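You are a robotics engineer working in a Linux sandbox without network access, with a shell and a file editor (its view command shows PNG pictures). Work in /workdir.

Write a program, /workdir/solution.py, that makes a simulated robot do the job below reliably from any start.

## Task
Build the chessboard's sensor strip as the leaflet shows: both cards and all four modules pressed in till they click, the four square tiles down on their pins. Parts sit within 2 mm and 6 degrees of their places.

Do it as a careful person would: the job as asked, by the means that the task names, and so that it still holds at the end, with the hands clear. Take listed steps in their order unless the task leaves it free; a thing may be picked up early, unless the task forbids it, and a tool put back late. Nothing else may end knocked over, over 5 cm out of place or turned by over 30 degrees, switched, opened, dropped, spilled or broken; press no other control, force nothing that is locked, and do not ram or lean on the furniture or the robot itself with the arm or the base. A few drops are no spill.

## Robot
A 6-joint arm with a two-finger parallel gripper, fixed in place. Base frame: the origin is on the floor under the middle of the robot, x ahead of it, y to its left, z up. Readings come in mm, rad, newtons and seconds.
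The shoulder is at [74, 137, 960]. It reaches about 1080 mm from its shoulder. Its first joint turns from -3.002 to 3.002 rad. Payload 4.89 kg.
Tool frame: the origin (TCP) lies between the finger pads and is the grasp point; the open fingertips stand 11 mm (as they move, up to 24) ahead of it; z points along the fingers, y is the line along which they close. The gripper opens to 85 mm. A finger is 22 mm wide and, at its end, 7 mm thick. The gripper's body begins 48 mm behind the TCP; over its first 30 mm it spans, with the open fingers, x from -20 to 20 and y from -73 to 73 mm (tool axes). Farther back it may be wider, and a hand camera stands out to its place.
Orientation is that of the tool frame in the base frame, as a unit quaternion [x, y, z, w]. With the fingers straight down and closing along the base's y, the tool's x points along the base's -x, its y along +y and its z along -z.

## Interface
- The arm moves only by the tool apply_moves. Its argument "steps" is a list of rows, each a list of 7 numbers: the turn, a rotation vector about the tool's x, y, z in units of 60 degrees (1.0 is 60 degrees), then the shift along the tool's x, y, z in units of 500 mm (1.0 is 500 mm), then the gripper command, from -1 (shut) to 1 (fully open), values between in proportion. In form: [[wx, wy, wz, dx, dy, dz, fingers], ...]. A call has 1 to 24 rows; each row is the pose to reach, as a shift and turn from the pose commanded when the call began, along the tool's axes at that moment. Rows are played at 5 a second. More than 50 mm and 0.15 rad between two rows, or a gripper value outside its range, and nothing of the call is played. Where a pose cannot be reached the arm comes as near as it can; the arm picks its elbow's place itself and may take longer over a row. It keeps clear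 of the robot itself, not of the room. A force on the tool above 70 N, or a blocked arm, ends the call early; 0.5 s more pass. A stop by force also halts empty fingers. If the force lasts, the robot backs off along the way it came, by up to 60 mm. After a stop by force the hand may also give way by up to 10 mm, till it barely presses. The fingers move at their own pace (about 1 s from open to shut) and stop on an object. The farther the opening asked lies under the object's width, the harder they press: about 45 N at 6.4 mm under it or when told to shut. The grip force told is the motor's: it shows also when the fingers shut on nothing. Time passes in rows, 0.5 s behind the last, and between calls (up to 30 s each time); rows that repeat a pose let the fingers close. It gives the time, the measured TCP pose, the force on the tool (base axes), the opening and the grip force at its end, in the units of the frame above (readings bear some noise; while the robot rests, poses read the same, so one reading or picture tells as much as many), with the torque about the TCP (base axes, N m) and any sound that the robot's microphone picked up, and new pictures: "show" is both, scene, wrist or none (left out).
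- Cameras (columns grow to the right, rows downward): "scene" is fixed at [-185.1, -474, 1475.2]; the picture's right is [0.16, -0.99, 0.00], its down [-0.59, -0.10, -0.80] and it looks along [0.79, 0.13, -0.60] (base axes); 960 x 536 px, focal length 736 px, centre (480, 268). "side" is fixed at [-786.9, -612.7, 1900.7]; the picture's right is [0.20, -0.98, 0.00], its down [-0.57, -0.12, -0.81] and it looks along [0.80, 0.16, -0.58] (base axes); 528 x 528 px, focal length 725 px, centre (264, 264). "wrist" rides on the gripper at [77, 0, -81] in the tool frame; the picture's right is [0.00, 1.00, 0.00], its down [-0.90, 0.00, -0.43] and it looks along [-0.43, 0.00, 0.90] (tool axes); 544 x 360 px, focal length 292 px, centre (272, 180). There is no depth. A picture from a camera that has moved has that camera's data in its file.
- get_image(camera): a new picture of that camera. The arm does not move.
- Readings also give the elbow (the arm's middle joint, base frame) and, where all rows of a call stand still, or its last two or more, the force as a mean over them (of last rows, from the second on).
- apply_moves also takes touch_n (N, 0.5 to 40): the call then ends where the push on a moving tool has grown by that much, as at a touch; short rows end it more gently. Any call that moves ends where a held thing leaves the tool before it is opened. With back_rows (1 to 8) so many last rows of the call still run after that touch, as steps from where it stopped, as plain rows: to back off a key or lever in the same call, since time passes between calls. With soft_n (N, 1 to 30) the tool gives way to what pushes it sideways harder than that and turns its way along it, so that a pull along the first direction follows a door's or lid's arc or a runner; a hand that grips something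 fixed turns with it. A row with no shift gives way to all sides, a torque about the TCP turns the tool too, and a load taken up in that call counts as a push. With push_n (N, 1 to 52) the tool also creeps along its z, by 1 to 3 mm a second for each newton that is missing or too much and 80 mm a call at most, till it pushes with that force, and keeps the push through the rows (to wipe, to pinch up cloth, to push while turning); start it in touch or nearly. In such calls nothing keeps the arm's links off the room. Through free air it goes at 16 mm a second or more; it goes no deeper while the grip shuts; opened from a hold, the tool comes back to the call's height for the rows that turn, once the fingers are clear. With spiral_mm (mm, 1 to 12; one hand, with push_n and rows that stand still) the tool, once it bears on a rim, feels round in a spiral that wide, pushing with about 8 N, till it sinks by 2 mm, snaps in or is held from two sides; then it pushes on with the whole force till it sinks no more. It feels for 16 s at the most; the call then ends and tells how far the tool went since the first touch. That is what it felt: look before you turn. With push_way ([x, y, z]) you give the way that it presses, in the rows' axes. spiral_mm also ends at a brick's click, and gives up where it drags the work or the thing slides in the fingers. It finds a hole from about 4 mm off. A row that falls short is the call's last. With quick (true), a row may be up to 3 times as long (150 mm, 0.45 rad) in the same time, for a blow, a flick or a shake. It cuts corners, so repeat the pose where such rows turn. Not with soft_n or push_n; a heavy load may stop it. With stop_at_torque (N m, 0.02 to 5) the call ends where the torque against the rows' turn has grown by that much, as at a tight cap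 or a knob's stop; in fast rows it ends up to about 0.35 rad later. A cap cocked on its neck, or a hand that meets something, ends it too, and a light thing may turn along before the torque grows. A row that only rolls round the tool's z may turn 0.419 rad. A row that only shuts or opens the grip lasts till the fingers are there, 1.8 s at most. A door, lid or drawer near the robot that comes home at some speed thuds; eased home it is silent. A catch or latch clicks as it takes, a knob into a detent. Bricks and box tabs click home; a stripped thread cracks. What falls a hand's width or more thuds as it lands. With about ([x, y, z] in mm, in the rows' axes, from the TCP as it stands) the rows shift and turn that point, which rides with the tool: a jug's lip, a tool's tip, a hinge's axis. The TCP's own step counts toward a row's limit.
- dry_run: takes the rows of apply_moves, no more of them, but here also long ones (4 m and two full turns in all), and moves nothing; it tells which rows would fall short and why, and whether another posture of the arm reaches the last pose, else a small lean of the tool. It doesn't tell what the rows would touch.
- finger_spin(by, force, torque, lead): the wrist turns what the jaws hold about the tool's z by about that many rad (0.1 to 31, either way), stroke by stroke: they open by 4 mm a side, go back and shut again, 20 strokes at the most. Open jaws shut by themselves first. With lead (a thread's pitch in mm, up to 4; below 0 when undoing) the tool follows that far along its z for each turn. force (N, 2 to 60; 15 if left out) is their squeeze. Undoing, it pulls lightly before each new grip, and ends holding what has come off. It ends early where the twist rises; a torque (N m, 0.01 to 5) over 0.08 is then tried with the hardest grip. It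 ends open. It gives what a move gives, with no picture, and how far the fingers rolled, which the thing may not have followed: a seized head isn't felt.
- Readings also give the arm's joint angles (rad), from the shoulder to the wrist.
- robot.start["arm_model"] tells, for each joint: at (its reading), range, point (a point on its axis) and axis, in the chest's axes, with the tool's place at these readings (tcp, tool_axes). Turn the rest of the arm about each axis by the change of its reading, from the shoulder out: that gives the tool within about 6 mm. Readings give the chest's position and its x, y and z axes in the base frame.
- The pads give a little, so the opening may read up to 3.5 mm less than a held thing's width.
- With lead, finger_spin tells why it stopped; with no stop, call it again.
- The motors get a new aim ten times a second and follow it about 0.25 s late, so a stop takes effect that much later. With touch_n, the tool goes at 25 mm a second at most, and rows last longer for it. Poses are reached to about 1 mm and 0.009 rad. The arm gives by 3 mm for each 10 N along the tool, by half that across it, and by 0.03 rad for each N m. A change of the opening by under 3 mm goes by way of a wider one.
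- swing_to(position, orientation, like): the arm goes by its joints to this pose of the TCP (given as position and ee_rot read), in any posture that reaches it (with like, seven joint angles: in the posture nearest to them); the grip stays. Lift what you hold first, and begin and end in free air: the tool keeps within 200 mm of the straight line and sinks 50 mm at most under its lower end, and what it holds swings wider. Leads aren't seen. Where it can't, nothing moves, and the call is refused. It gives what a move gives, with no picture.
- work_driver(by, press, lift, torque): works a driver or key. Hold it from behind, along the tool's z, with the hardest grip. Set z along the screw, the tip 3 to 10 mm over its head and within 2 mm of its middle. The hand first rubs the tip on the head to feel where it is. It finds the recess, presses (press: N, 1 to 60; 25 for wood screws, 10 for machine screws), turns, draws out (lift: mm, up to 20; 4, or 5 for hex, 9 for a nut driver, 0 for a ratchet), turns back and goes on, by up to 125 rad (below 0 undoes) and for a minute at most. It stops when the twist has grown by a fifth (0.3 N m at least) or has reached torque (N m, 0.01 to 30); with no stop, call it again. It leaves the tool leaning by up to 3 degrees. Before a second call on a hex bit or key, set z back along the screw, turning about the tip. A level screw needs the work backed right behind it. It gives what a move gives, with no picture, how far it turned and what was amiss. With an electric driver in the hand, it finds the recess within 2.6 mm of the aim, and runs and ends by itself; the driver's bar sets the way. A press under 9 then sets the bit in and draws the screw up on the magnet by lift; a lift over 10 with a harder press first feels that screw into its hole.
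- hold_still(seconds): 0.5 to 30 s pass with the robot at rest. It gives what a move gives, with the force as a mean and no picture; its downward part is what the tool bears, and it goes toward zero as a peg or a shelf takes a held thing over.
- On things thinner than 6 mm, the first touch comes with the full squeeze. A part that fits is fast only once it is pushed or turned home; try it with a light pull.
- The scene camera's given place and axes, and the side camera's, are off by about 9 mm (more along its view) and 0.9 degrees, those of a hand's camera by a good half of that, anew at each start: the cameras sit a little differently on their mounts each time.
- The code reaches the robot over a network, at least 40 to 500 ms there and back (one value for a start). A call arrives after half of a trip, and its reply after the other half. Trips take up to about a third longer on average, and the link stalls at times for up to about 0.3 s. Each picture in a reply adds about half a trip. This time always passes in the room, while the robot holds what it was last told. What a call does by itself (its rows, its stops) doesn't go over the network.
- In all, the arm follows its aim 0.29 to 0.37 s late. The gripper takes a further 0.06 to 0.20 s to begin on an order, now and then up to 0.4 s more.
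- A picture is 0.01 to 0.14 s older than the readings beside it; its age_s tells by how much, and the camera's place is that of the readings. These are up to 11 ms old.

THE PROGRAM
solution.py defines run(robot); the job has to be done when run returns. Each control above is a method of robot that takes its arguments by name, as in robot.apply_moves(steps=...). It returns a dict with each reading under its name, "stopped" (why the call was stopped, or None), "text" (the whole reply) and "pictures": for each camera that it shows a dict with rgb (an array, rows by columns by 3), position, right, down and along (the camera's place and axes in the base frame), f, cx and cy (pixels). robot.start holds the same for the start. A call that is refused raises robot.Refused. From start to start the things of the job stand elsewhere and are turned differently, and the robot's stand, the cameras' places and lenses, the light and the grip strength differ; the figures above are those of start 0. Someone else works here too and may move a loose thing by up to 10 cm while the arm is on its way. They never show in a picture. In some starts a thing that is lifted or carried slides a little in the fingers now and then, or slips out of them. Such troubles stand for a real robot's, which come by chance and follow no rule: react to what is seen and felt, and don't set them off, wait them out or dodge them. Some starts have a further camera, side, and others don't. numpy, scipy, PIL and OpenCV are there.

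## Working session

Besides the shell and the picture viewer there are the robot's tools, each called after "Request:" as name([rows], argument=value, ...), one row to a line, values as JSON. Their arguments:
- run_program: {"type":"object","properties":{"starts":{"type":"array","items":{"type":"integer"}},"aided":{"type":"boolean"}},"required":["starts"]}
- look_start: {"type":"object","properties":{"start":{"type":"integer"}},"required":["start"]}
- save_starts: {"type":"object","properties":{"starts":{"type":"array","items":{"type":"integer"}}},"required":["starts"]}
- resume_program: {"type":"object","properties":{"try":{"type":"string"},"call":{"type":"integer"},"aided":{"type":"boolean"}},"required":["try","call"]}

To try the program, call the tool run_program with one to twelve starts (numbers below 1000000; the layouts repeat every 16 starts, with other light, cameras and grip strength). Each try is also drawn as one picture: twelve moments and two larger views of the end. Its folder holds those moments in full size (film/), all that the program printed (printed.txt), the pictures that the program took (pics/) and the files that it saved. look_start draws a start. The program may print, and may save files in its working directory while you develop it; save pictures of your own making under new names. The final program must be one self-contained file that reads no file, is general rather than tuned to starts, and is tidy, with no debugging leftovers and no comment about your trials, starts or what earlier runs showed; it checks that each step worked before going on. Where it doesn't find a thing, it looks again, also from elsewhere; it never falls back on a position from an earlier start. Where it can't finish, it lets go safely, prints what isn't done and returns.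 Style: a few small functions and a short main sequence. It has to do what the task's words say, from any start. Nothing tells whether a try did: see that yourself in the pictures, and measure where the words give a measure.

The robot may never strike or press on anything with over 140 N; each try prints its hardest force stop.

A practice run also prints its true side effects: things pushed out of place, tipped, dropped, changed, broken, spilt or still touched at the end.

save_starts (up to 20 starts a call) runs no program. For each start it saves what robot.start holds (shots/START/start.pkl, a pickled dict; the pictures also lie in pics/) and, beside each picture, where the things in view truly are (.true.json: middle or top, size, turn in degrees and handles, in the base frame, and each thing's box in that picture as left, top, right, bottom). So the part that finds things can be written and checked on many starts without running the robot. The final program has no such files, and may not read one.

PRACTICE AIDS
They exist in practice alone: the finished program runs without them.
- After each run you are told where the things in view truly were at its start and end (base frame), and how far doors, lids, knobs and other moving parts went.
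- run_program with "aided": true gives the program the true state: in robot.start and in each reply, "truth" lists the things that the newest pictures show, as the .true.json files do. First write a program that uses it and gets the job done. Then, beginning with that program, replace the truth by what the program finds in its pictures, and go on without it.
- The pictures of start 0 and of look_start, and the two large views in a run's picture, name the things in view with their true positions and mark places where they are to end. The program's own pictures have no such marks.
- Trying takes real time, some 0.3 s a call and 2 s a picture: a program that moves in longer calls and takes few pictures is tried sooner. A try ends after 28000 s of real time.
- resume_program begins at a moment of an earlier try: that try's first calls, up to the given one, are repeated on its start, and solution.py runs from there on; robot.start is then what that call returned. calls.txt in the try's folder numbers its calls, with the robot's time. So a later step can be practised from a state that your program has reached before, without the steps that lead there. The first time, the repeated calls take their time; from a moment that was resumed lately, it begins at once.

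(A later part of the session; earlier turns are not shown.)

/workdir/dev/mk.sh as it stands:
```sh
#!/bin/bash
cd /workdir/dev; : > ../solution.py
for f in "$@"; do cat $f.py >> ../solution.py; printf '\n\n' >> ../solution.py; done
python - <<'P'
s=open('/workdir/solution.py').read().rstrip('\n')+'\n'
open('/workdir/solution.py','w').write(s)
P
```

```bash
cd /workdir; cut -c1-420 runs/010_start0/dbg.txt | head -150
```

```text
[1 0] Traceback (most recent call last):
  File "solution.py", line 1455, in run
    try: _run(Spy(robot))
         ~~~~^^^^^^^^^^^^
  File "solution.py", line 1377, in run
    bench = Bench(hand)
  File "solution.py", line 1001, in __init__
    self.mount, self.carrier, self.white = measure_carrier(hand)
                                           ~~~~~~~~~~~~~~~^^^^^^
  File "solution.py", line 980, in measure_carrier
    for rough in first_guesses(hand):
                 ~~~~~~~~~~~~~^^^^^^
  File "solution.py", line 972, in first_guesses
    yield spot_carrier(View(hand.robot.get_image(camera=name), name))
                       ~~~~^^^^^^^^^^^^^^^^^^^^^^^^^^^^^^^^^^^^^^^^^
  File "solution.py", line 528, in __init__
    self.tool = pose(reply["position"], Rotation.from_quat(reply["ee_rot"]).as_matrix())
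                     ~~~~~^^^^^^^^^^^^
KeyError: 'position'
```

```bash
cd /workdir; ls; ls dev; wc -l dev/*.py; cat dev/mkd.sh
```

```text
dev
pics
runs
shots
solution.py
start0
base.py
beep.pkl
bench.py
cal.pkl
carrier_fit.py
dbg.py
find.py
fit0.py
geom.py
hand.py
job.py
lib.py
mk.sh
mkd.sh
plan.py
show.py
t1.py
t10.py
t11.py
t2.py
t3.py
t4.py
t5.py
t6.py
t7.py
t8.py
t9.py
t_data.py
t_phys.py
t_phys2.py
things.py
vision.py
wb.pkl
    40 dev/base.py
   174 dev/bench.py
    41 dev/carrier_fit.py
    76 dev/dbg.py
   294 dev/find.py
    45 dev/fit0.py
   171 dev/geom.py
   198 dev/hand.py
   184 dev/job.py
    22 dev/lib.py
    87 dev/plan.py
    24 dev/show.py
    12 dev/t1.py
    22 dev/t10.py
    15 dev/t11.py
    10 dev/t2.py
    69 dev/t3.py
    36 dev/t4.py
    13 dev/t5.py
    11 dev/t6.py
    33 dev/t7.py
    19 dev/t8.py
    23 dev/t9.py
    43 dev/t_data.py
    60 dev/t_phys.py
    65 dev/t_phys2.py
   142 dev/things.py
   118 dev/vision.py
  2047 total
#!/bin/bash
/workdir/dev/mk.sh geom hand things vision find bench plan job "$@"; cd /tmp && python -c "
import sys; sys.path.insert(0,'/workdir'); import solution"
```

```bash
cd /workdir; cat dev/geom.py dev/hand.py
```

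```text
import itertools

import cv2
import numpy as np
from scipy import ndimage
from scipy.optimize import least_squares
from scipy.spatial.transform import Rotation

EX, EY, EZ = np.eye(3)
CORNERS = np.array(list(itertools.product((-1, 1), repeat=3)))
PAINTS = ("red", "blue", "green", "orange", "brown", "cream", "black", "any")


# ---------------------------------------------------------------- poses (4 x 4 matrices, mm)

def pose(at=(0, 0, 0), axes=None):
    out = np.eye(4)
    out[:3, 3] = at
    if axes is not None:
        out[:3, :3] = axes
    return out


def turn(axis, degrees):
    return pose(axes=Rotation.from_rotvec(np.radians(degrees) * np.asarray(axis, float)).as_matrix())


def nudge(six):
    """The pose for a shift (mm) and a rotation vector (rad)."""
    return pose(six[:3], Rotation.from_rotvec(six[3:]).as_matrix())


def six_of(move):
    return np.r_[move[:3, 3], Rotation.from_matrix(move[:3, :3]).as_rotvec()]


def inv(p):
    return pose(-p[:3, :3].T @ p[:3, 3], p[:3, :3].T)


def carry(p, points):
    return points @ p[:3, :3].T + p[:3, 3]


def unit(v):
    return v / (np.linalg.norm(v, axis=-1, keepdims=True) + 1e-12)


def angle(a, b):
    return np.degrees(np.arccos(np.clip(np.sum(unit(a) * unit(b), -1), -1, 1)))


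def bearing(v):
    return np.degrees(np.arctan2(v[1], v[0]))


def gap(a, b):
    """Distance (mm) and angle (degrees) between two poses."""
    six = six_of(inv(a) @ b)
    return np.linalg.norm(six[:3]), np.degrees(np.linalg.norm(six[3:]))


def spread(low, high, step):
    count = max(1, int(round((high - low) / step)))
    return low + (np.arange(count) + 0.5) * (high - low) / count


# ---------------------------------------------------------------- shapes

class Shape:
    """A rigid thing as solids, sampled edges and sampled coloured skin."""

    def __init__(self, step=2.0):
        self.step, self.solids, self._edges, self._skin = step, [], [], []

    def edge(self, at, along, face, other, smooth=False, bright=(0, 0, 0)):
        """Edge points between two faces; bright points to the lighter side, where that is known."""
        at = np.atleast_2d(at)
        columns = [np.broadcast_to(c, at.shape) for c in (at, along, face, other, bright)]
        self._edges.append(np.hstack(columns + [np.full((len(at), 1), smooth)]))

    def line(self, a, b, face, other, **more):
        length = np.linalg.norm(b - a)
        margin = min(0.8, length / 3)
        self.edge(a + spread(margin, length - margin, self.step)[:, None] * unit(b - a), unit(b - a), face, other, **more)

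    def outline(self, middle, half, face=EZ, bright=0):
        """A flat rectangle's border; bright is 1 if it is lighter than what lies round it, -1 if darker."""
        middle, half = np.array(middle, float), np.array(half, float)
        i, j = np.nonzero(np.abs(face) < 0.5)[0]
        for (a, b), side in itertools.product(((i, j), (j, i)), (-1, 1)):
            out, run = side * np.eye(3)[a], np.eye(3)[b] * half[b]
            self.line(middle + out * half[a] - run, middle + out * half[a] + run, face, face, bright=-bright * out)

    def ring(self, middle, radius, face=EZ, rim=False, bright=0):
        a = spread(0, 2 * np.pi, min(0.6, self.step / radius))
        out = np.c_[np.cos(a), np.sin(a), 0 * a]
        self.edge(middle + radius * out, np.cross(EZ, out), face, out if rim else face, bright=-bright * out)

    def solid(self, low, high, round_=False):
        low, high = np.array(low, float), np.array(high, float)
        self.solids.append(((low + high) / 2, (high - low) / 2, round_))
        return self.solids[-1][:2]

    def skin(self, at, face, area, paint):
        self._skin.append(np.c_[at, np.broadcast_to(face, at.shape), np.full((len(at), 2), (area / len(at), PAINTS.index(paint)))])

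    def box(self, low, high, paint, sides=None, top=None):
        middle, half = self.solid(low, high)
        axes = np.eye(3)
        for k, i, j in ((0, 1, 2), (1, 2, 0), (2, 0, 1)):
            for a, b in itertools.product((-1, 1), repeat=2):
                mid = middle + a * half[i] * axes[i] + b * half[j] * axes[j]
                self.line(mid - half[k] * axes[k], mid + half[k] * axes[k], a * axes[i], b * axes[j])
            steps = [spread(-half[n], half[n], 1.5 * self.step) for n in (i, j)]
            grid = np.array([a * axes[i] + b * axes[j] for a, b in itertools.product(*steps)])
            for side in (-1, 1):
                colour = (sides if k < 2 else top if side > 0 else None) or paint
                self.skin(middle + side * half[k] * axes[k] + grid, side * axes[k], 4 * half[i] * half[j], colour)

    def drum(self, x, y, radius, low, high, paint):
        self.solid((x - radius, y - radius, low), (x + radius, y + radius, high), True)
        grid = np.array(list(itertools.product(spread(-radius, radius, 1.5 * self.step), repeat=2)))
        grid = grid[np.hypot(*grid.T) < radius] + (x, y)
        for z, face in ((low, -EZ), (high, EZ)):
            self.ring(np.array([x, y, z]), radius, face, rim=True)
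            self.skin(np.c_[grid, np.full(len(grid), z)], face, np.pi * radius ** 2, paint)
        for a in np.arange(0, 360, 10):
            before, out, after = (turn(EZ, a + d)[:3, 0] for d in (-5, 0, 5))
            foot = np.array([x, y, low]) + radius * out
            self.line(foot, foot + (high - low) * EZ, before, after, smooth=True)
            self.skin(foot + np.outer(spread(0, high - low, 3 * self.step), EZ), out, radius * (high - low) / 5.7, paint)

    def repaint(self, middle, half, paint):
        for skin in self._skin:
            skin[np.all(np.abs(skin[:, :3] - middle) <= half, 1), 7] = PAINTS.index(paint)

    def done(self):
        e = np.vstack(self._edges)
        self.at, self.along, self.face, self.other, self.bright = (e[:, k:k + 3] for k in range(0, 15, 3))
        self.smooth = e[:, 15] > 0
        if self._skin:
            s = np.vstack(self._skin)
            self.spots, self.normals, self.areas, self.paints = s[:, :3], s[:, 3:6], s[:, 6], s[:, 7].astype(int)
        return self


def blocked(solids, eye, points, slack=0.3):
    """Which points are hidden from the eye by a solid (all in one frame)."""
    ray = points - eye
    ray = np.where(np.abs(ray) < 1e-9, 1e-9, ray)
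    end = 1 - slack / np.linalg.norm(ray, axis=-1)
    hidden = np.zeros(ray.shape[:-1], bool)
    for middle, half, round_ in solids:
        half, start = np.maximum(half - slack / 3, 0.01), eye - middle
        a, b = (-half - start) / ray, (half - start) / ray
        near, far = np.minimum(a, b), np.maximum(a, b)
        if round_:
            qa, qb = np.sum(ray[..., :2] ** 2, -1), np.sum(ray[..., :2] * start[..., :2], -1)
            root = np.sqrt(np.maximum(qb ** 2 - qa * (np.sum(start[..., :2] ** 2, -1) - half[0] ** 2), 0))
            near[..., 0], far[..., 0] = (-qb - root) / qa, (-qb + root) / qa
        near, far = near.max(-1), far.min(-1)
        hidden |= (near < far) & (near < end) & (far > 0)
    return hidden


def facing_edges(shape, eye, which=slice(None)):
    """Which edge points of a shape an eye in the shape's frame sees."""
    toward = unit(eye - shape.at[which])
    a, b = np.sum(toward * shape.face[which], -1), np.sum(toward * shape.other[which], -1)
    return np.where(shape.smooth[which], a * b < 0, np.maximum(a, b) > 0.12) & ~blocked(shape.solids, eye, shape.at[which])
# ---------------------------------------------------------------- the hand's own build

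OPEN = 85.0
CAMERA_AT = np.array([77.0, 0, -81])
CAMERA_ALONG = np.array([-0.431, 0, 0.902])


def tip_ahead(opening):
    """How far the fingertips stand ahead of the TCP: they swing on links."""
    return np.sqrt(57.5 ** 2 - (opening / 2 - 5.5) ** 2) - 33


def down(yaw):
    """Fingers down, the camera standing out toward yaw (degrees)."""
    return turn(EZ, yaw) @ turn(EX, 180)


def finger_solids(opening):
    """Boxes round the fingers, for what they hide from the hand's camera."""
    tip, inner = tip_ahead(opening), opening / 2
    boxes = ((12, inner + 4, 5, tip - 19, 20), (14, inner + 10, 5, tip - 30, 18), (21, inner + 13, 20, tip - 62, 22))
    return [(np.array([0, side * y, z]), np.array([hx, hy, hz]), False) for hx, y, hy, z, hz in boxes for side in (-1, 1)]


def hand_balls(opening):
    """Balls (x, y, z, radius) in the tool frame that stand for the hand."""
    tip, inner = tip_ahead(opening), opening / 2
    balls = []
    for side in (-1, 1):
        balls += [(x, side * (inner + y), tip - 0.5, 0.5) for x in (-10.5, -5, 0, 5, 10.5) for y in (0.5, 6.5)]
        balls += [(x, side * (inner + 3.5), tip - z, 3.5) for x in (-7.5, 0, 7.5) for z in (5, 11, 18, 25, 32)]
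        balls += [(x, side * (inner + 8), tip - z, 4) for x in (-4, 4) for z in (18, 26, 34)]
        balls += [(x, side * (inner + y), tip - 50, 10) for x in (-10, 10) for y in (6, 21)]
        balls += [(x, side * y, z, 12) for x in (-8, 8) for y, z in ((inner / 3 + 47, -60), (inner / 4 + 50, -82), (22, -59))]
    balls += [(0, 0, z, 42) for z in range(-105, -300, -30)]
    balls += [(83, 0, -93, 23), (55, 0, -112, 14), (-44, 0, -94, 20), (-44, 0, -114, 20)]
    return np.array(balls)


def posture(tools, shoulder):
    """For tool poses: the stretch of the arm (mm), the last joint's angle (degrees) and balls round the wrist."""
    x, z = tools[..., :3, 0], tools[..., :3, 2]
    wrist = tools[..., :3, 3] - 242 * z
    out = wrist - shoulder
    swing = np.arctan2(out[..., 1], out[..., 0]) - np.arcsin(134 / np.maximum(np.hypot(out[..., 0], out[..., 1]), 135))
    aside = np.stack([-np.sin(swing), np.cos(swing), 0 * swing], -1)
    link = unit(np.cross(z, aside))
    forearm_end = wrist - 100 * link - 134 * aside
    roll = np.degrees(np.arctan2(np.sum(x * np.cross(link, z), -1), -np.sum(x * link, -1)))
    balls = np.stack([wrist - 100 * link, forearm_end, forearm_end - 30 * aside], -2)
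    return np.linalg.norm(forearm_end - shoulder, axis=-1), roll, balls


def distance(obstacles, points):
    """Least signed distance from points to obstacles, each a pose with a box or a cylinder in it."""
    least = np.full(points.shape[:-1], 200.0)
    flat = points.reshape(-1, 3)
    low, high = flat.min(0), flat.max(0)
    for place, (middle, half, round_) in obstacles:
        centre, span = carry(place, middle), np.abs(place[:3, :3]) @ half
        if np.any(centre - span > high + 70) or np.any(centre + span < low - 70):
            continue
        local = (points - centre) @ place[:3, :3]
        over = np.abs(local) - half
        if round_:
            over = np.stack([np.hypot(local[..., 0], local[..., 1]) - half[0], over[..., 2]], -1)
        least = np.minimum(least, np.linalg.norm(np.maximum(over, 0), axis=-1) + np.minimum(over.max(-1), 0))
    return least


def placed(poses, points):
    """Points carried by each of many poses."""
    return points @ np.swapaxes(poses[:, :3, :3], 1, 2) + poses[:, None, :3, 3]


def clearance(tools, opening, obstacles):
    """For each tool pose, the room between the hand and the obstacles; its bulky parts keep a margin."""
    balls = hand_balls(opening)
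    margin = balls[:, 3] + np.clip(balls[:, 3] - 6, 0, 5)
    return (distance(obstacles, placed(tools, balls[:, :3])) - margin).min(1)


def raised(p, by):
    return pose((0, 0, by)) @ p


def backed(tool, by):
    return tool @ pose((0, 0, -by))


class Trouble(Exception):
    """Something did not go as planned."""


class Hand:
    """The arm, moved by poses in the base frame. It crosses the table above ceiling, and clear of what is tall."""

    def __init__(self, robot):
        self.robot, self.clicks = robot, 0
        self.shoulder = np.array(robot.start["chest position"]) + robot.start["arm_model"]["point"][0]
        self.read(robot.start)
        self.aim, self.asked = self.now, OPEN
        self.ceiling, self.tall = self.now[2, 3] - 100, []

    def read(self, reply):
        self.reply, self.opening = reply, reply["opening"]
        self.now = pose(reply["position"], Rotation.from_quat(reply["ee_rot"]).as_matrix())
        self.clicks += any(sound in str(reply.get("heard")) for sound in ("snap", "click"))

    def strain(self, tools, obstacles=()):
        """A cost for each tool pose: 0 where the arm is at ease, infinite where it cannot go."""
        stretch, roll, wrist = posture(tools, self.shoulder)
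        able = (stretch > 205) & (stretch < 800) & (np.abs(roll) < 166) & (distance(obstacles, wrist).min(1) > 75)
        return np.where(able, (roll / 250) ** 2 + np.clip((330 - stretch) / 80, 0, 9) + np.clip((stretch - 770) / 40, 0, 9), np.inf)

    def rows(self, poses):
        sixes = [six_of(inv(self.aim) @ p) for p in poses]
        grip = float(np.clip(2 * self.asked / OPEN - 1, -1, 1))
        return [[*map(float, six[3:] / np.radians(60)), *map(float, six[:3] / 500), grip] for six in sixes]

    def play(self, poses, opening=None, show="none", **options):
        """Go through the poses, one to a row; gives why the arm stopped early, if it did."""
        self.asked = self.asked if opening is None else opening
        for first in range(0, len(poses), 24):
            batch, last = poses[first:first + 24], first + 24 >= len(poses)
            self.read(self.robot.apply_moves(steps=self.rows(batch), show=show if last else "none", **options))
            elsewhere = self.reply["stopped"] or "push_n" in options or gap(self.now, batch[-1])[0] > 12
            self.aim = self.now if elsewhere else batch[-1]
            if self.reply["stopped"]:
                break
            if elsewhere and not last:
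                return self.play(self.way(self.aim, poses[first + 24]) + poses[first + 25:], show=show, **options)
        return self.reply["stopped"]

    def way(self, start, goal, step=45.0):
        """Poses from start to goal; the hand rolls the way round that the last joint allows."""
        def split(tool):
            lean = Rotation.align_vectors([tool[:3, 2]], [-EZ])[0]
            return np.r_[tool[:3, 3], lean.as_rotvec()], bearing(lean.inv().apply(tool[:3, 0]))

        (a, yaw_a), (b, yaw_b) = split(start), split(goal)
        swing = (bearing(b[:3] - self.shoulder) - bearing(a[:3] - self.shoulder) + 180) % 360 - 180
        roll = posture(start, self.shoulder)[1] - posture(goal, self.shoulder)[1] + swing
        roll += (yaw_b - yaw_a - roll + 180) % 360 - 180
        count = np.ceil(max(np.linalg.norm(b[:3] - a[:3]) / step, np.hypot(np.linalg.norm(b[3:] - a[3:]), np.radians(roll)) / 0.135, 1))
        return [nudge(a + (b - a) * t) @ down(yaw_a + roll * t) for t in np.arange(1, count + 1) / count]

    def route(self, start, goal):
        """Poses that lead up till the whole hand is above the ceiling, across, and down to the goal."""
        balls = hand_balls(min(self.asked, 30))
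        floor = self.ceiling + max(np.max(balls[:, 3] - balls[:, :3] @ end[2, :3]) for end in (start, goal))
        for floor in floor + np.arange(0, 121, 40):
            stops = [start] + [raised(end, floor - end[2, 3]) for end in (start, goal) if end[2, 3] < floor - 3] + [goal]
            poses = [p for a, b in zip(stops, stops[1:]) for p in self.way(a, b)]
            room = clearance(np.array(poses), OPEN, self.tall)
            if room.min() > min(room[0], room[-1], 10) - 1:
                break
        return poses

    def can_visit(self, *goals):
        """Asks the robot whether its arm gets to these poses one after the other."""
        poses = [p for a, b in zip((self.aim,) + goals, goals) for p in self.route(a, b)]
        chosen = np.unique(np.linspace(len(poses) - 1, 0, 23).round().astype(int))
        try:
            return "would fall short" not in self.robot.dry_run(steps=self.rows([poses[k] for k in chosen]))
        except self.robot.Refused:
            return False

    def follow(self, poses, opening=None, **options):
        """Go through the poses and come to rest on the last, or raise Trouble."""
        stopped = self.play(poses + poses[-1:] * 2, opening, **options)
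        off = gap(self.now, poses[-1])
        if stopped or off[0] > 8 or off[1] > 4:
            raise Trouble(str(stopped or "the arm fell short").split(";")[0])

    def line(self, goal, opening=None, step=20.0, **options):
        self.follow(self.way(self.aim, goal, step), opening, **options)

    def travel(self, goal, opening=None, **options):
        self.follow(self.route(self.aim, goal), opening, **options)

    def feel(self, goal, newtons, step=1.5):
        """Go toward the goal till something is touched; gives whether it was."""
        return bool(self.play(self.way(self.aim, goal, step), touch_n=newtons))

    def press(self, newtons, rows=6, **options):
        """Push straight down with this force."""
        self.play([self.aim] * rows, push_n=newtons, push_way=[float(c) for c in -self.aim[2, :3]], **options)

    def grip(self, opening, **options):
        self.play([self.aim], opening, **options)


def looking(at, yaw, tilt, away, below=0.0):
    """The tool pose that shows a point from this far; with tilt the camera comes down to a lower view."""
    axes = down(yaw) @ turn(EY, -tilt)
    ray = carry(turn(EY, -below), CAMERA_ALONG)
    return pose(at) @ axes @ pose(-CAMERA_AT - away * ray)
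```

```bash
cd /workdir; cat dev/things.py dev/vision.py
```

```text
# ---------------------------------------------------------------- the kit
# A part's origin is the middle of its foot, z points up, x runs along its contact blade.
# The carrier's origin is the middle of its underside, x runs from the posts to the module sockets.

BLADE = 6.3
RIM, POST_TOP, PIN_TOP = 23.6, 39.3, 48.0
SOCKETS = ((-122.5, 0, 23.3), (-14.5, 0, 23.3), (92, 22, 22.3), (148, 22, 10.3), (90, -28, 13.3), (146, -28, 18.3))
BOARD_THICK = 14.0
RAILS = ((125, -95, 17), (215, -95, 9), (300, -95, 12), (300, -25, 21), (300, 40, 22), (300, 105, 22))
POSTS = [(-149.5 + 54 * k, y) for k in range(4) for y in (-19.5, 19.5)]


def carrier_shape():
    s = Shape(3.0)
    s.solid((-180, -50, 0), (180, 50, 14.2))
    for out, run in ((EX * 176, EY * 46), (EY * 46, EX * 176)):
        for side, (z, face) in itertools.product((out, -out), ((14.2, -EZ), (15.5, EZ))):
            s.line(side - run + z * EZ, side + run + z * EZ, face, unit(side), smooth=True, bright=unit(side))
    for x, y, half in SOCKETS:
        s.solid((x - half, y - 5.3, 14), (x + half, y + 5.3, RIM))
        s.outline((x, y, RIM), (half + 0.1, 5.4, 0), bright=1)
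        s.outline((x, y, RIM), (half - 3.15, 2.15, 0), bright=-1)
    for x, y in POSTS:
        s.solid((x - 6, y - 6, 14), (x + 6, y + 6, POST_TOP), True)
        s.solid((x - 2.5, y - 2.5, POST_TOP), (x + 2.5, y + 2.5, PIN_TOP), True)
    return s.done()


def board_shape():
    s = Shape(6.0)
    s.solid((-380, -155, -BOARD_THICK), (380, 155, 0))
    s.outline((0, 0, 0), (380, 155, 0))
    for (x, y, half), side in itertools.product(RAILS, (-5.7, 5.7)):
        s.solid((x - half, y + side - 2.7, 0), (x + half, y + side + 2.7, 7))
        s.outline((x, y + side, 7), (half, 2.7, 0), bright=1)
    return s.done()


def plug_shape(blade):
    s = Shape()
    s.box((-blade, -2, 0), (blade, 2, BLADE), "black", "any")
    return s


def card_shape():
    s = plug_shape(20)
    s.box((-40, -10, BLADE), (40, 10, 16.5), "black", top="red")
    s.outline((0, 0, 17.3), (5.3, 4.3, 0), bright=-1)
    for x in (-27, 27):
        s.solid((x - 3.5, -3.5, 16), (x + 3.5, 3.5, 19.3), True)
        s.ring(np.array([x, 0, 19.3]), 2.4, bright=-1)
    return s.done()


def processor_shape():
    s = plug_shape(19)
    s.box((-23, -9.9, BLADE), (23, 9.9, 16.2), "blue")
    s.box((-8, -7, 16.2), (8, 7, 18.6), "any")
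    for x in (-16, 16):
        s.outline((x, 0, 16.9), (3.2, 4.1, 0))
        s.repaint((x, 0, 16.2), (3.2, 4.1, 1), "any")
    return s.done()


def beeper_shape():
    s = plug_shape(7)
    s.drum(0, 0, 11.85, BLADE, 17.9, "black")
    s.ring(np.array([0, 0, 18.2]), 2, bright=1)
    return s.done()


def block_shape(ways, paint):
    s = plug_shape(2.5 * ways)
    s.box((-2.5 * ways - 1.85, -7.85, BLADE), (2.5 * ways + 1.85, 7.85, 20.9), paint)
    for x in spread(-2.5 * ways, 2.5 * ways, 5):
        s.ring(np.array([x, 0, 21]), 1.7)
        for side in (-1, 1):
            s.outline((x, side * 8, 11.7), (1.5, 0, 2), side * EY, bright=-1)
    s.repaint((0, 0, 21), (2.5 * ways, 1.7, 1), "any")
    s.repaint((0, 0, 11.7), (2.5 * ways, 9, 2), "any")
    return s.done()


def tile_shape(paint):
    s = Shape()
    s.box((-26.4, -26.4, 0.2), (26.4, 26.4, 9.8), paint, "any")
    for (y, radius), (z, face) in itertools.product(((-19.6, 2.8), (0, 3.3), (19.6, 2.8)), ((9.8, EZ), (0.2, -EZ))):
        s.ring(np.array([0, y, z]), radius, face, bright=-1)
    return s.done()


SIGHTS = np.array([(np.cos(a) * np.sqrt(1 - z * z), np.sin(a) * np.sqrt(1 - z * z), z)
                   for z in spread(-1, 1, 2 / 24) for a in spread(-np.pi, np.pi, np.pi / 24)])


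def sight_number(toward):
    """The nearest of SIGHTS for unit vectors."""
    level = np.clip((toward[:, 2] + 1) * 12, 0, 23).astype(int)
    return 48 * level + np.clip((np.arctan2(toward[:, 1], toward[:, 0]) / np.pi + 1) * 24, 0, 47).astype(int)


class Kind:
    """A sort of part: its shape, the body that the fingers hold, and the paints that give it away."""

    def __init__(self, name, shape, *paints):
        self.name, self.shape, self.paints = name, shape, [PAINTS.index(paint) for paint in paints]
        self.middle, self.half, self.round = max(shape.solids, key=lambda solid: solid[1].prod())
        self.flat = "tile" in name
        self.corners = np.vstack([middle + half * CORNERS for middle, half, _ in shape.solids])
        if self.round:
            self.corners = shape.at[::3]
        self.radius = np.linalg.norm(self.half[:2])
        self.tabulate()

    def tabulate(self):
        """Thin out skin and edges, and note how much each point counts when seen from each direction."""
        shape, chance = self.shape, np.random.default_rng(0)
        spots, edges = (chance.permutation(len(p))[:count] for p, count in ((shape.spots, 240), (shape.at, 180)))
        self.probes = np.vstack([shape.spots[spots], shape.at[edges], shape.at[edges] + shape.along[edges]]).astype(np.float32)
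        self.spot_paints = shape.paints[spots]
        eyes = self.middle + 180 * SIGHTS[:, None]
        facing = np.sum(unit(eyes - shape.spots[spots]) * shape.normals[spots], -1)
        shown = np.maximum(facing, 0) * shape.areas[spots] * ~blocked(shape.solids, eyes, shape.spots[spots])
        lined = facing_edges(shape, eyes, edges)
        self.spot_weights, self.edge_weights = (np.float32(w / w.sum(1).mean()) for w in (shown, lined))


CARRIER, BOARD = carrier_shape(), board_shape()
CARD = Kind("sensor card", card_shape(), "red", "black")
DARK_TILE = Kind("dark square tile", tile_shape("brown"), "brown")
LIGHT_TILE = Kind("light square tile", tile_shape("cream"), "cream")
PROCESSOR = Kind("processor module", processor_shape(), "blue")
BEEPER = Kind("beeper", beeper_shape(), "black")
ORANGE = Kind("orange terminal block", block_shape(4, "orange"), "orange")
GREEN = Kind("green terminal block", block_shape(6, "green"), "green")
KINDS = (LIGHT_TILE, DARK_TILE, PROCESSOR, GREEN, ORANGE, CARD, BEEPER)

# The leaflet's steps in their order: each part with its seat on the carrier.
PLUG_SEATS = [pose((x, y, RIM - BLADE)) for x, y, _ in SOCKETS]
TILE_SEATS = [pose((x, 0, POST_TOP)) for x, _ in POSTS[::2]]
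STEPS = list(zip((CARD, CARD, DARK_TILE, DARK_TILE, LIGHT_TILE, LIGHT_TILE, PROCESSOR, BEEPER, ORANGE, GREEN),
                 PLUG_SEATS[:2] + TILE_SEATS[::2] + TILE_SEATS[1::2] + PLUG_SEATS[2:]))
# ---------------------------------------------------------------- fitting shapes to pictures

class View:
    """One picture with its camera; mount is the hand camera's offset from its given place."""

    def __init__(self, reply, name="wrist", mount=np.eye(4)):
        p = reply["pictures"][name]
        self.rgb, self.focal, self.middle = p["rgb"].astype(np.float32), p["f"], np.array([p["cx"], p["cy"]]) - 0.5
        self.given = pose(p["position"], Rotation.from_matrix(np.array([p["right"], p["down"], p["along"]]).T).as_matrix())
        self.camera = self.given @ mount
        self.tool = pose(reply["position"], Rotation.from_quat(reply["ee_rot"]).as_matrix())
        self.fingers = [(self.tool, solid) for solid in finger_solids(reply["opening"])]
        self.size = np.array(self.rgb.shape[1::-1])

    def pixels(self, local):
        """Pixels of points in the camera's frame."""
        return self.middle + self.focal * local[..., :2] / np.maximum(local[..., 2:], 1)

    def project(self, points):
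        return self.pixels(carry(inv(self.camera), points))

    def on_level(self, pixels, z):
        """Where the rays through these pixels meet the height z."""
        rays = np.c_[(np.atleast_2d(pixels) - self.middle) / self.focal, np.ones(len(np.atleast_2d(pixels)))]
        rays = rays @ self.camera[:3, :3].T
        return self.camera[:3, 3] + rays * ((z - self.camera[2, 3]) / np.minimum(rays[:, 2:], -0.05))

    def shows(self, points, hiders=(), border=4):
        """Which points lie in the picture, hidden neither by the fingers nor by the hiders."""
        at = self.project(points)
        seen = np.all((at > border) & (at < self.size - 1 - border), -1)
        for place, solid in self.fingers + list(hiders):
            back = inv(place)
            seen &= ~blocked([solid], carry(back, self.camera[:3, 3]), carry(back, points))
        return seen

    def colours(self, pixels):
        grid = pixels.reshape(len(pixels), -1, 2).astype(np.float32)
        taken = cv2.remap(self.rgb, grid[..., 0], grid[..., 1], cv2.INTER_CUBIC, borderMode=cv2.BORDER_REPLICATE)
        return taken.reshape(*pixels.shape[:-1], 3)


def solids_at(shape, place):
    return [(place, solid) for solid in shape.solids]


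def find_edges(view, shape, place, reach, hiders=()):
    """For each visible edge point: the point, the picture's edge within reach pixels, its normal and its strength."""
    seen = facing_edges(shape, carry(inv(place), view.camera[:3, 3]))
    seen[seen] = view.shows(carry(place, shape.at[seen]), hiders, reach + 3)
    points = shape.at[seen]
    if not len(points):
        return points, np.zeros((0, 2)), np.zeros((0, 2)), np.zeros(0)
    at = view.project(carry(place, points))
    along = unit(view.project(carry(place, points + 0.1 * shape.along[seen])) - at)
    normal = np.c_[-along[:, 1], along[:, 0]]
    lighter = np.sign(np.sum((view.project(carry(place, points + 0.1 * shape.bright[seen])) - at) * normal, 1))[:, None]
    steps = np.arange(-reach - 1.5, reach + 1.6, 0.5)
    across = at[:, None] + steps[:, None] * normal[:, None]
    profile = sum(view.colours(across + k * along[:, None]) for k in (-1, 0, 1)) / 3
    change, steps = profile[:, 3:] - profile[:, :-3], (steps[3:] + steps[:-3]) / 2
    size = np.where(lighter == 0, np.linalg.norm(change, axis=2), np.maximum(change.sum(2) * lighter, 0) / 1.73)
    peaks = (size[:, 1:-1] >= size[:, :-2]) & (size[:, 1:-1] > size[:, 2:])
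    rows = np.arange(len(at))
    best = 1 + np.argmax(peaks * np.sqrt(size[:, 1:-1]) * np.exp(-(steps[1:-1] / reach) ** 2), 1)
    before, top, after = (size[rows, best + k] for k in (-1, 0, 1))
    offset = steps[best] + 0.25 * np.clip((before - after) / (before - 2 * top + after - 1e-6), -1, 1)
    strength = peaks[rows, best - 1] * np.clip((top - 4) / (6 + 0.15 * profile[rows, best + 1].mean(1)), 0, 1)
    return points, at + offset[:, None] * normal, normal, strength


def adjust(views, shape, place_in, sigmas, reaches, hiders=()):
    """Fit numbers (0 give or take sigmas) so that the shape at place_in(view, numbers) meets the pictures' edges.

    Gives the numbers and, for each view, the share of the shape's edge points that found an edge."""
    sigmas = np.asarray(sigmas, float)
    x, shares = np.zeros(len(sigmas)), []
    for reach in reaches:
        found = [find_edges(v, shape, place_in(v, x * sigmas), reach, hiders) for v in views]
        strength = np.concatenate([f[3] for f in found])

        def misses(y):
            return [np.sum((v.project(carry(place_in(v, y * sigmas), points)) - at) * normal, 1)
                    for v, (points, at, normal, _) in zip(views, found)]

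        miss = np.concatenate(misses(x))
        slopes = np.stack([np.concatenate(misses(x + 1e-3 * e)) - miss for e in np.eye(len(x))], 1) / 1e-3
        change = np.zeros(len(x))
        for width in (reach, reach / 2, reach / 3, reach / 4):
            weight = strength / (1 + ((miss + slopes @ change) / width) ** 2) ** 2 / (0.5 * reach) ** 2
            change = np.linalg.solve((slopes.T * weight) @ slopes + np.eye(len(x)), -(slopes.T * weight) @ miss - x)
        x = x + change
        shares = [np.sum(f[3] * np.exp(-(m / 0.8) ** 2)) / max(len(m), 20) for f, m in zip(found, misses(x))]
    return x * sigmas, np.array(shares)


def refine(views, shape, place, shift=5.0, degrees=8.0, reaches=(3, 3, 2, 2, 1.5), hiders=()):
    """The pose near place that fits the edges best; shift and degrees say how far off it may be, per axis."""
    sigmas = np.r_[np.broadcast_to(shift, 3), np.radians(np.broadcast_to(degrees, 3))]
    six, shares = adjust(views, shape, lambda view, x: place @ nudge(x), sigmas, reaches, hiders)
    return place @ nudge(six), shares


def calibrate(views, shape, place):
    """The hand camera's offset and the carrier's level pose, from views taken with the hand turned differently."""
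    def place_in(view, x):
        return view.camera @ inv(view.given @ nudge(x[6:])) @ place @ nudge(x[:6])

    own = [refine([v], shape, place, 8, (2, 2, 3), (12, 12, 8, 8, 5, 3, 2))[0] for v in views]
    sigmas = np.array([10, 10, 10, 3e-4, 3e-4, 0.05, 6, 6, 10, 0.02, 0.02, 0.02])
    corners = np.array([(x, y, 15.0) for x in (-150, 150) for y in (-45, 45)])

    def apart(x):
        return np.concatenate([(carry(place_in(v, x * sigmas), corners) - carry(p, corners)).ravel() for v, p in zip(views, own)] + [0.3 * x])

    first = least_squares(apart, np.zeros(12), loss="soft_l1").x * sigmas
    more, shares = adjust(views, shape, lambda view, x: place_in(view, first + x), sigmas, (3, 2, 2, 1.5))
    return nudge((first + more)[6:]), place @ nudge((first + more)[:6]), shares
```

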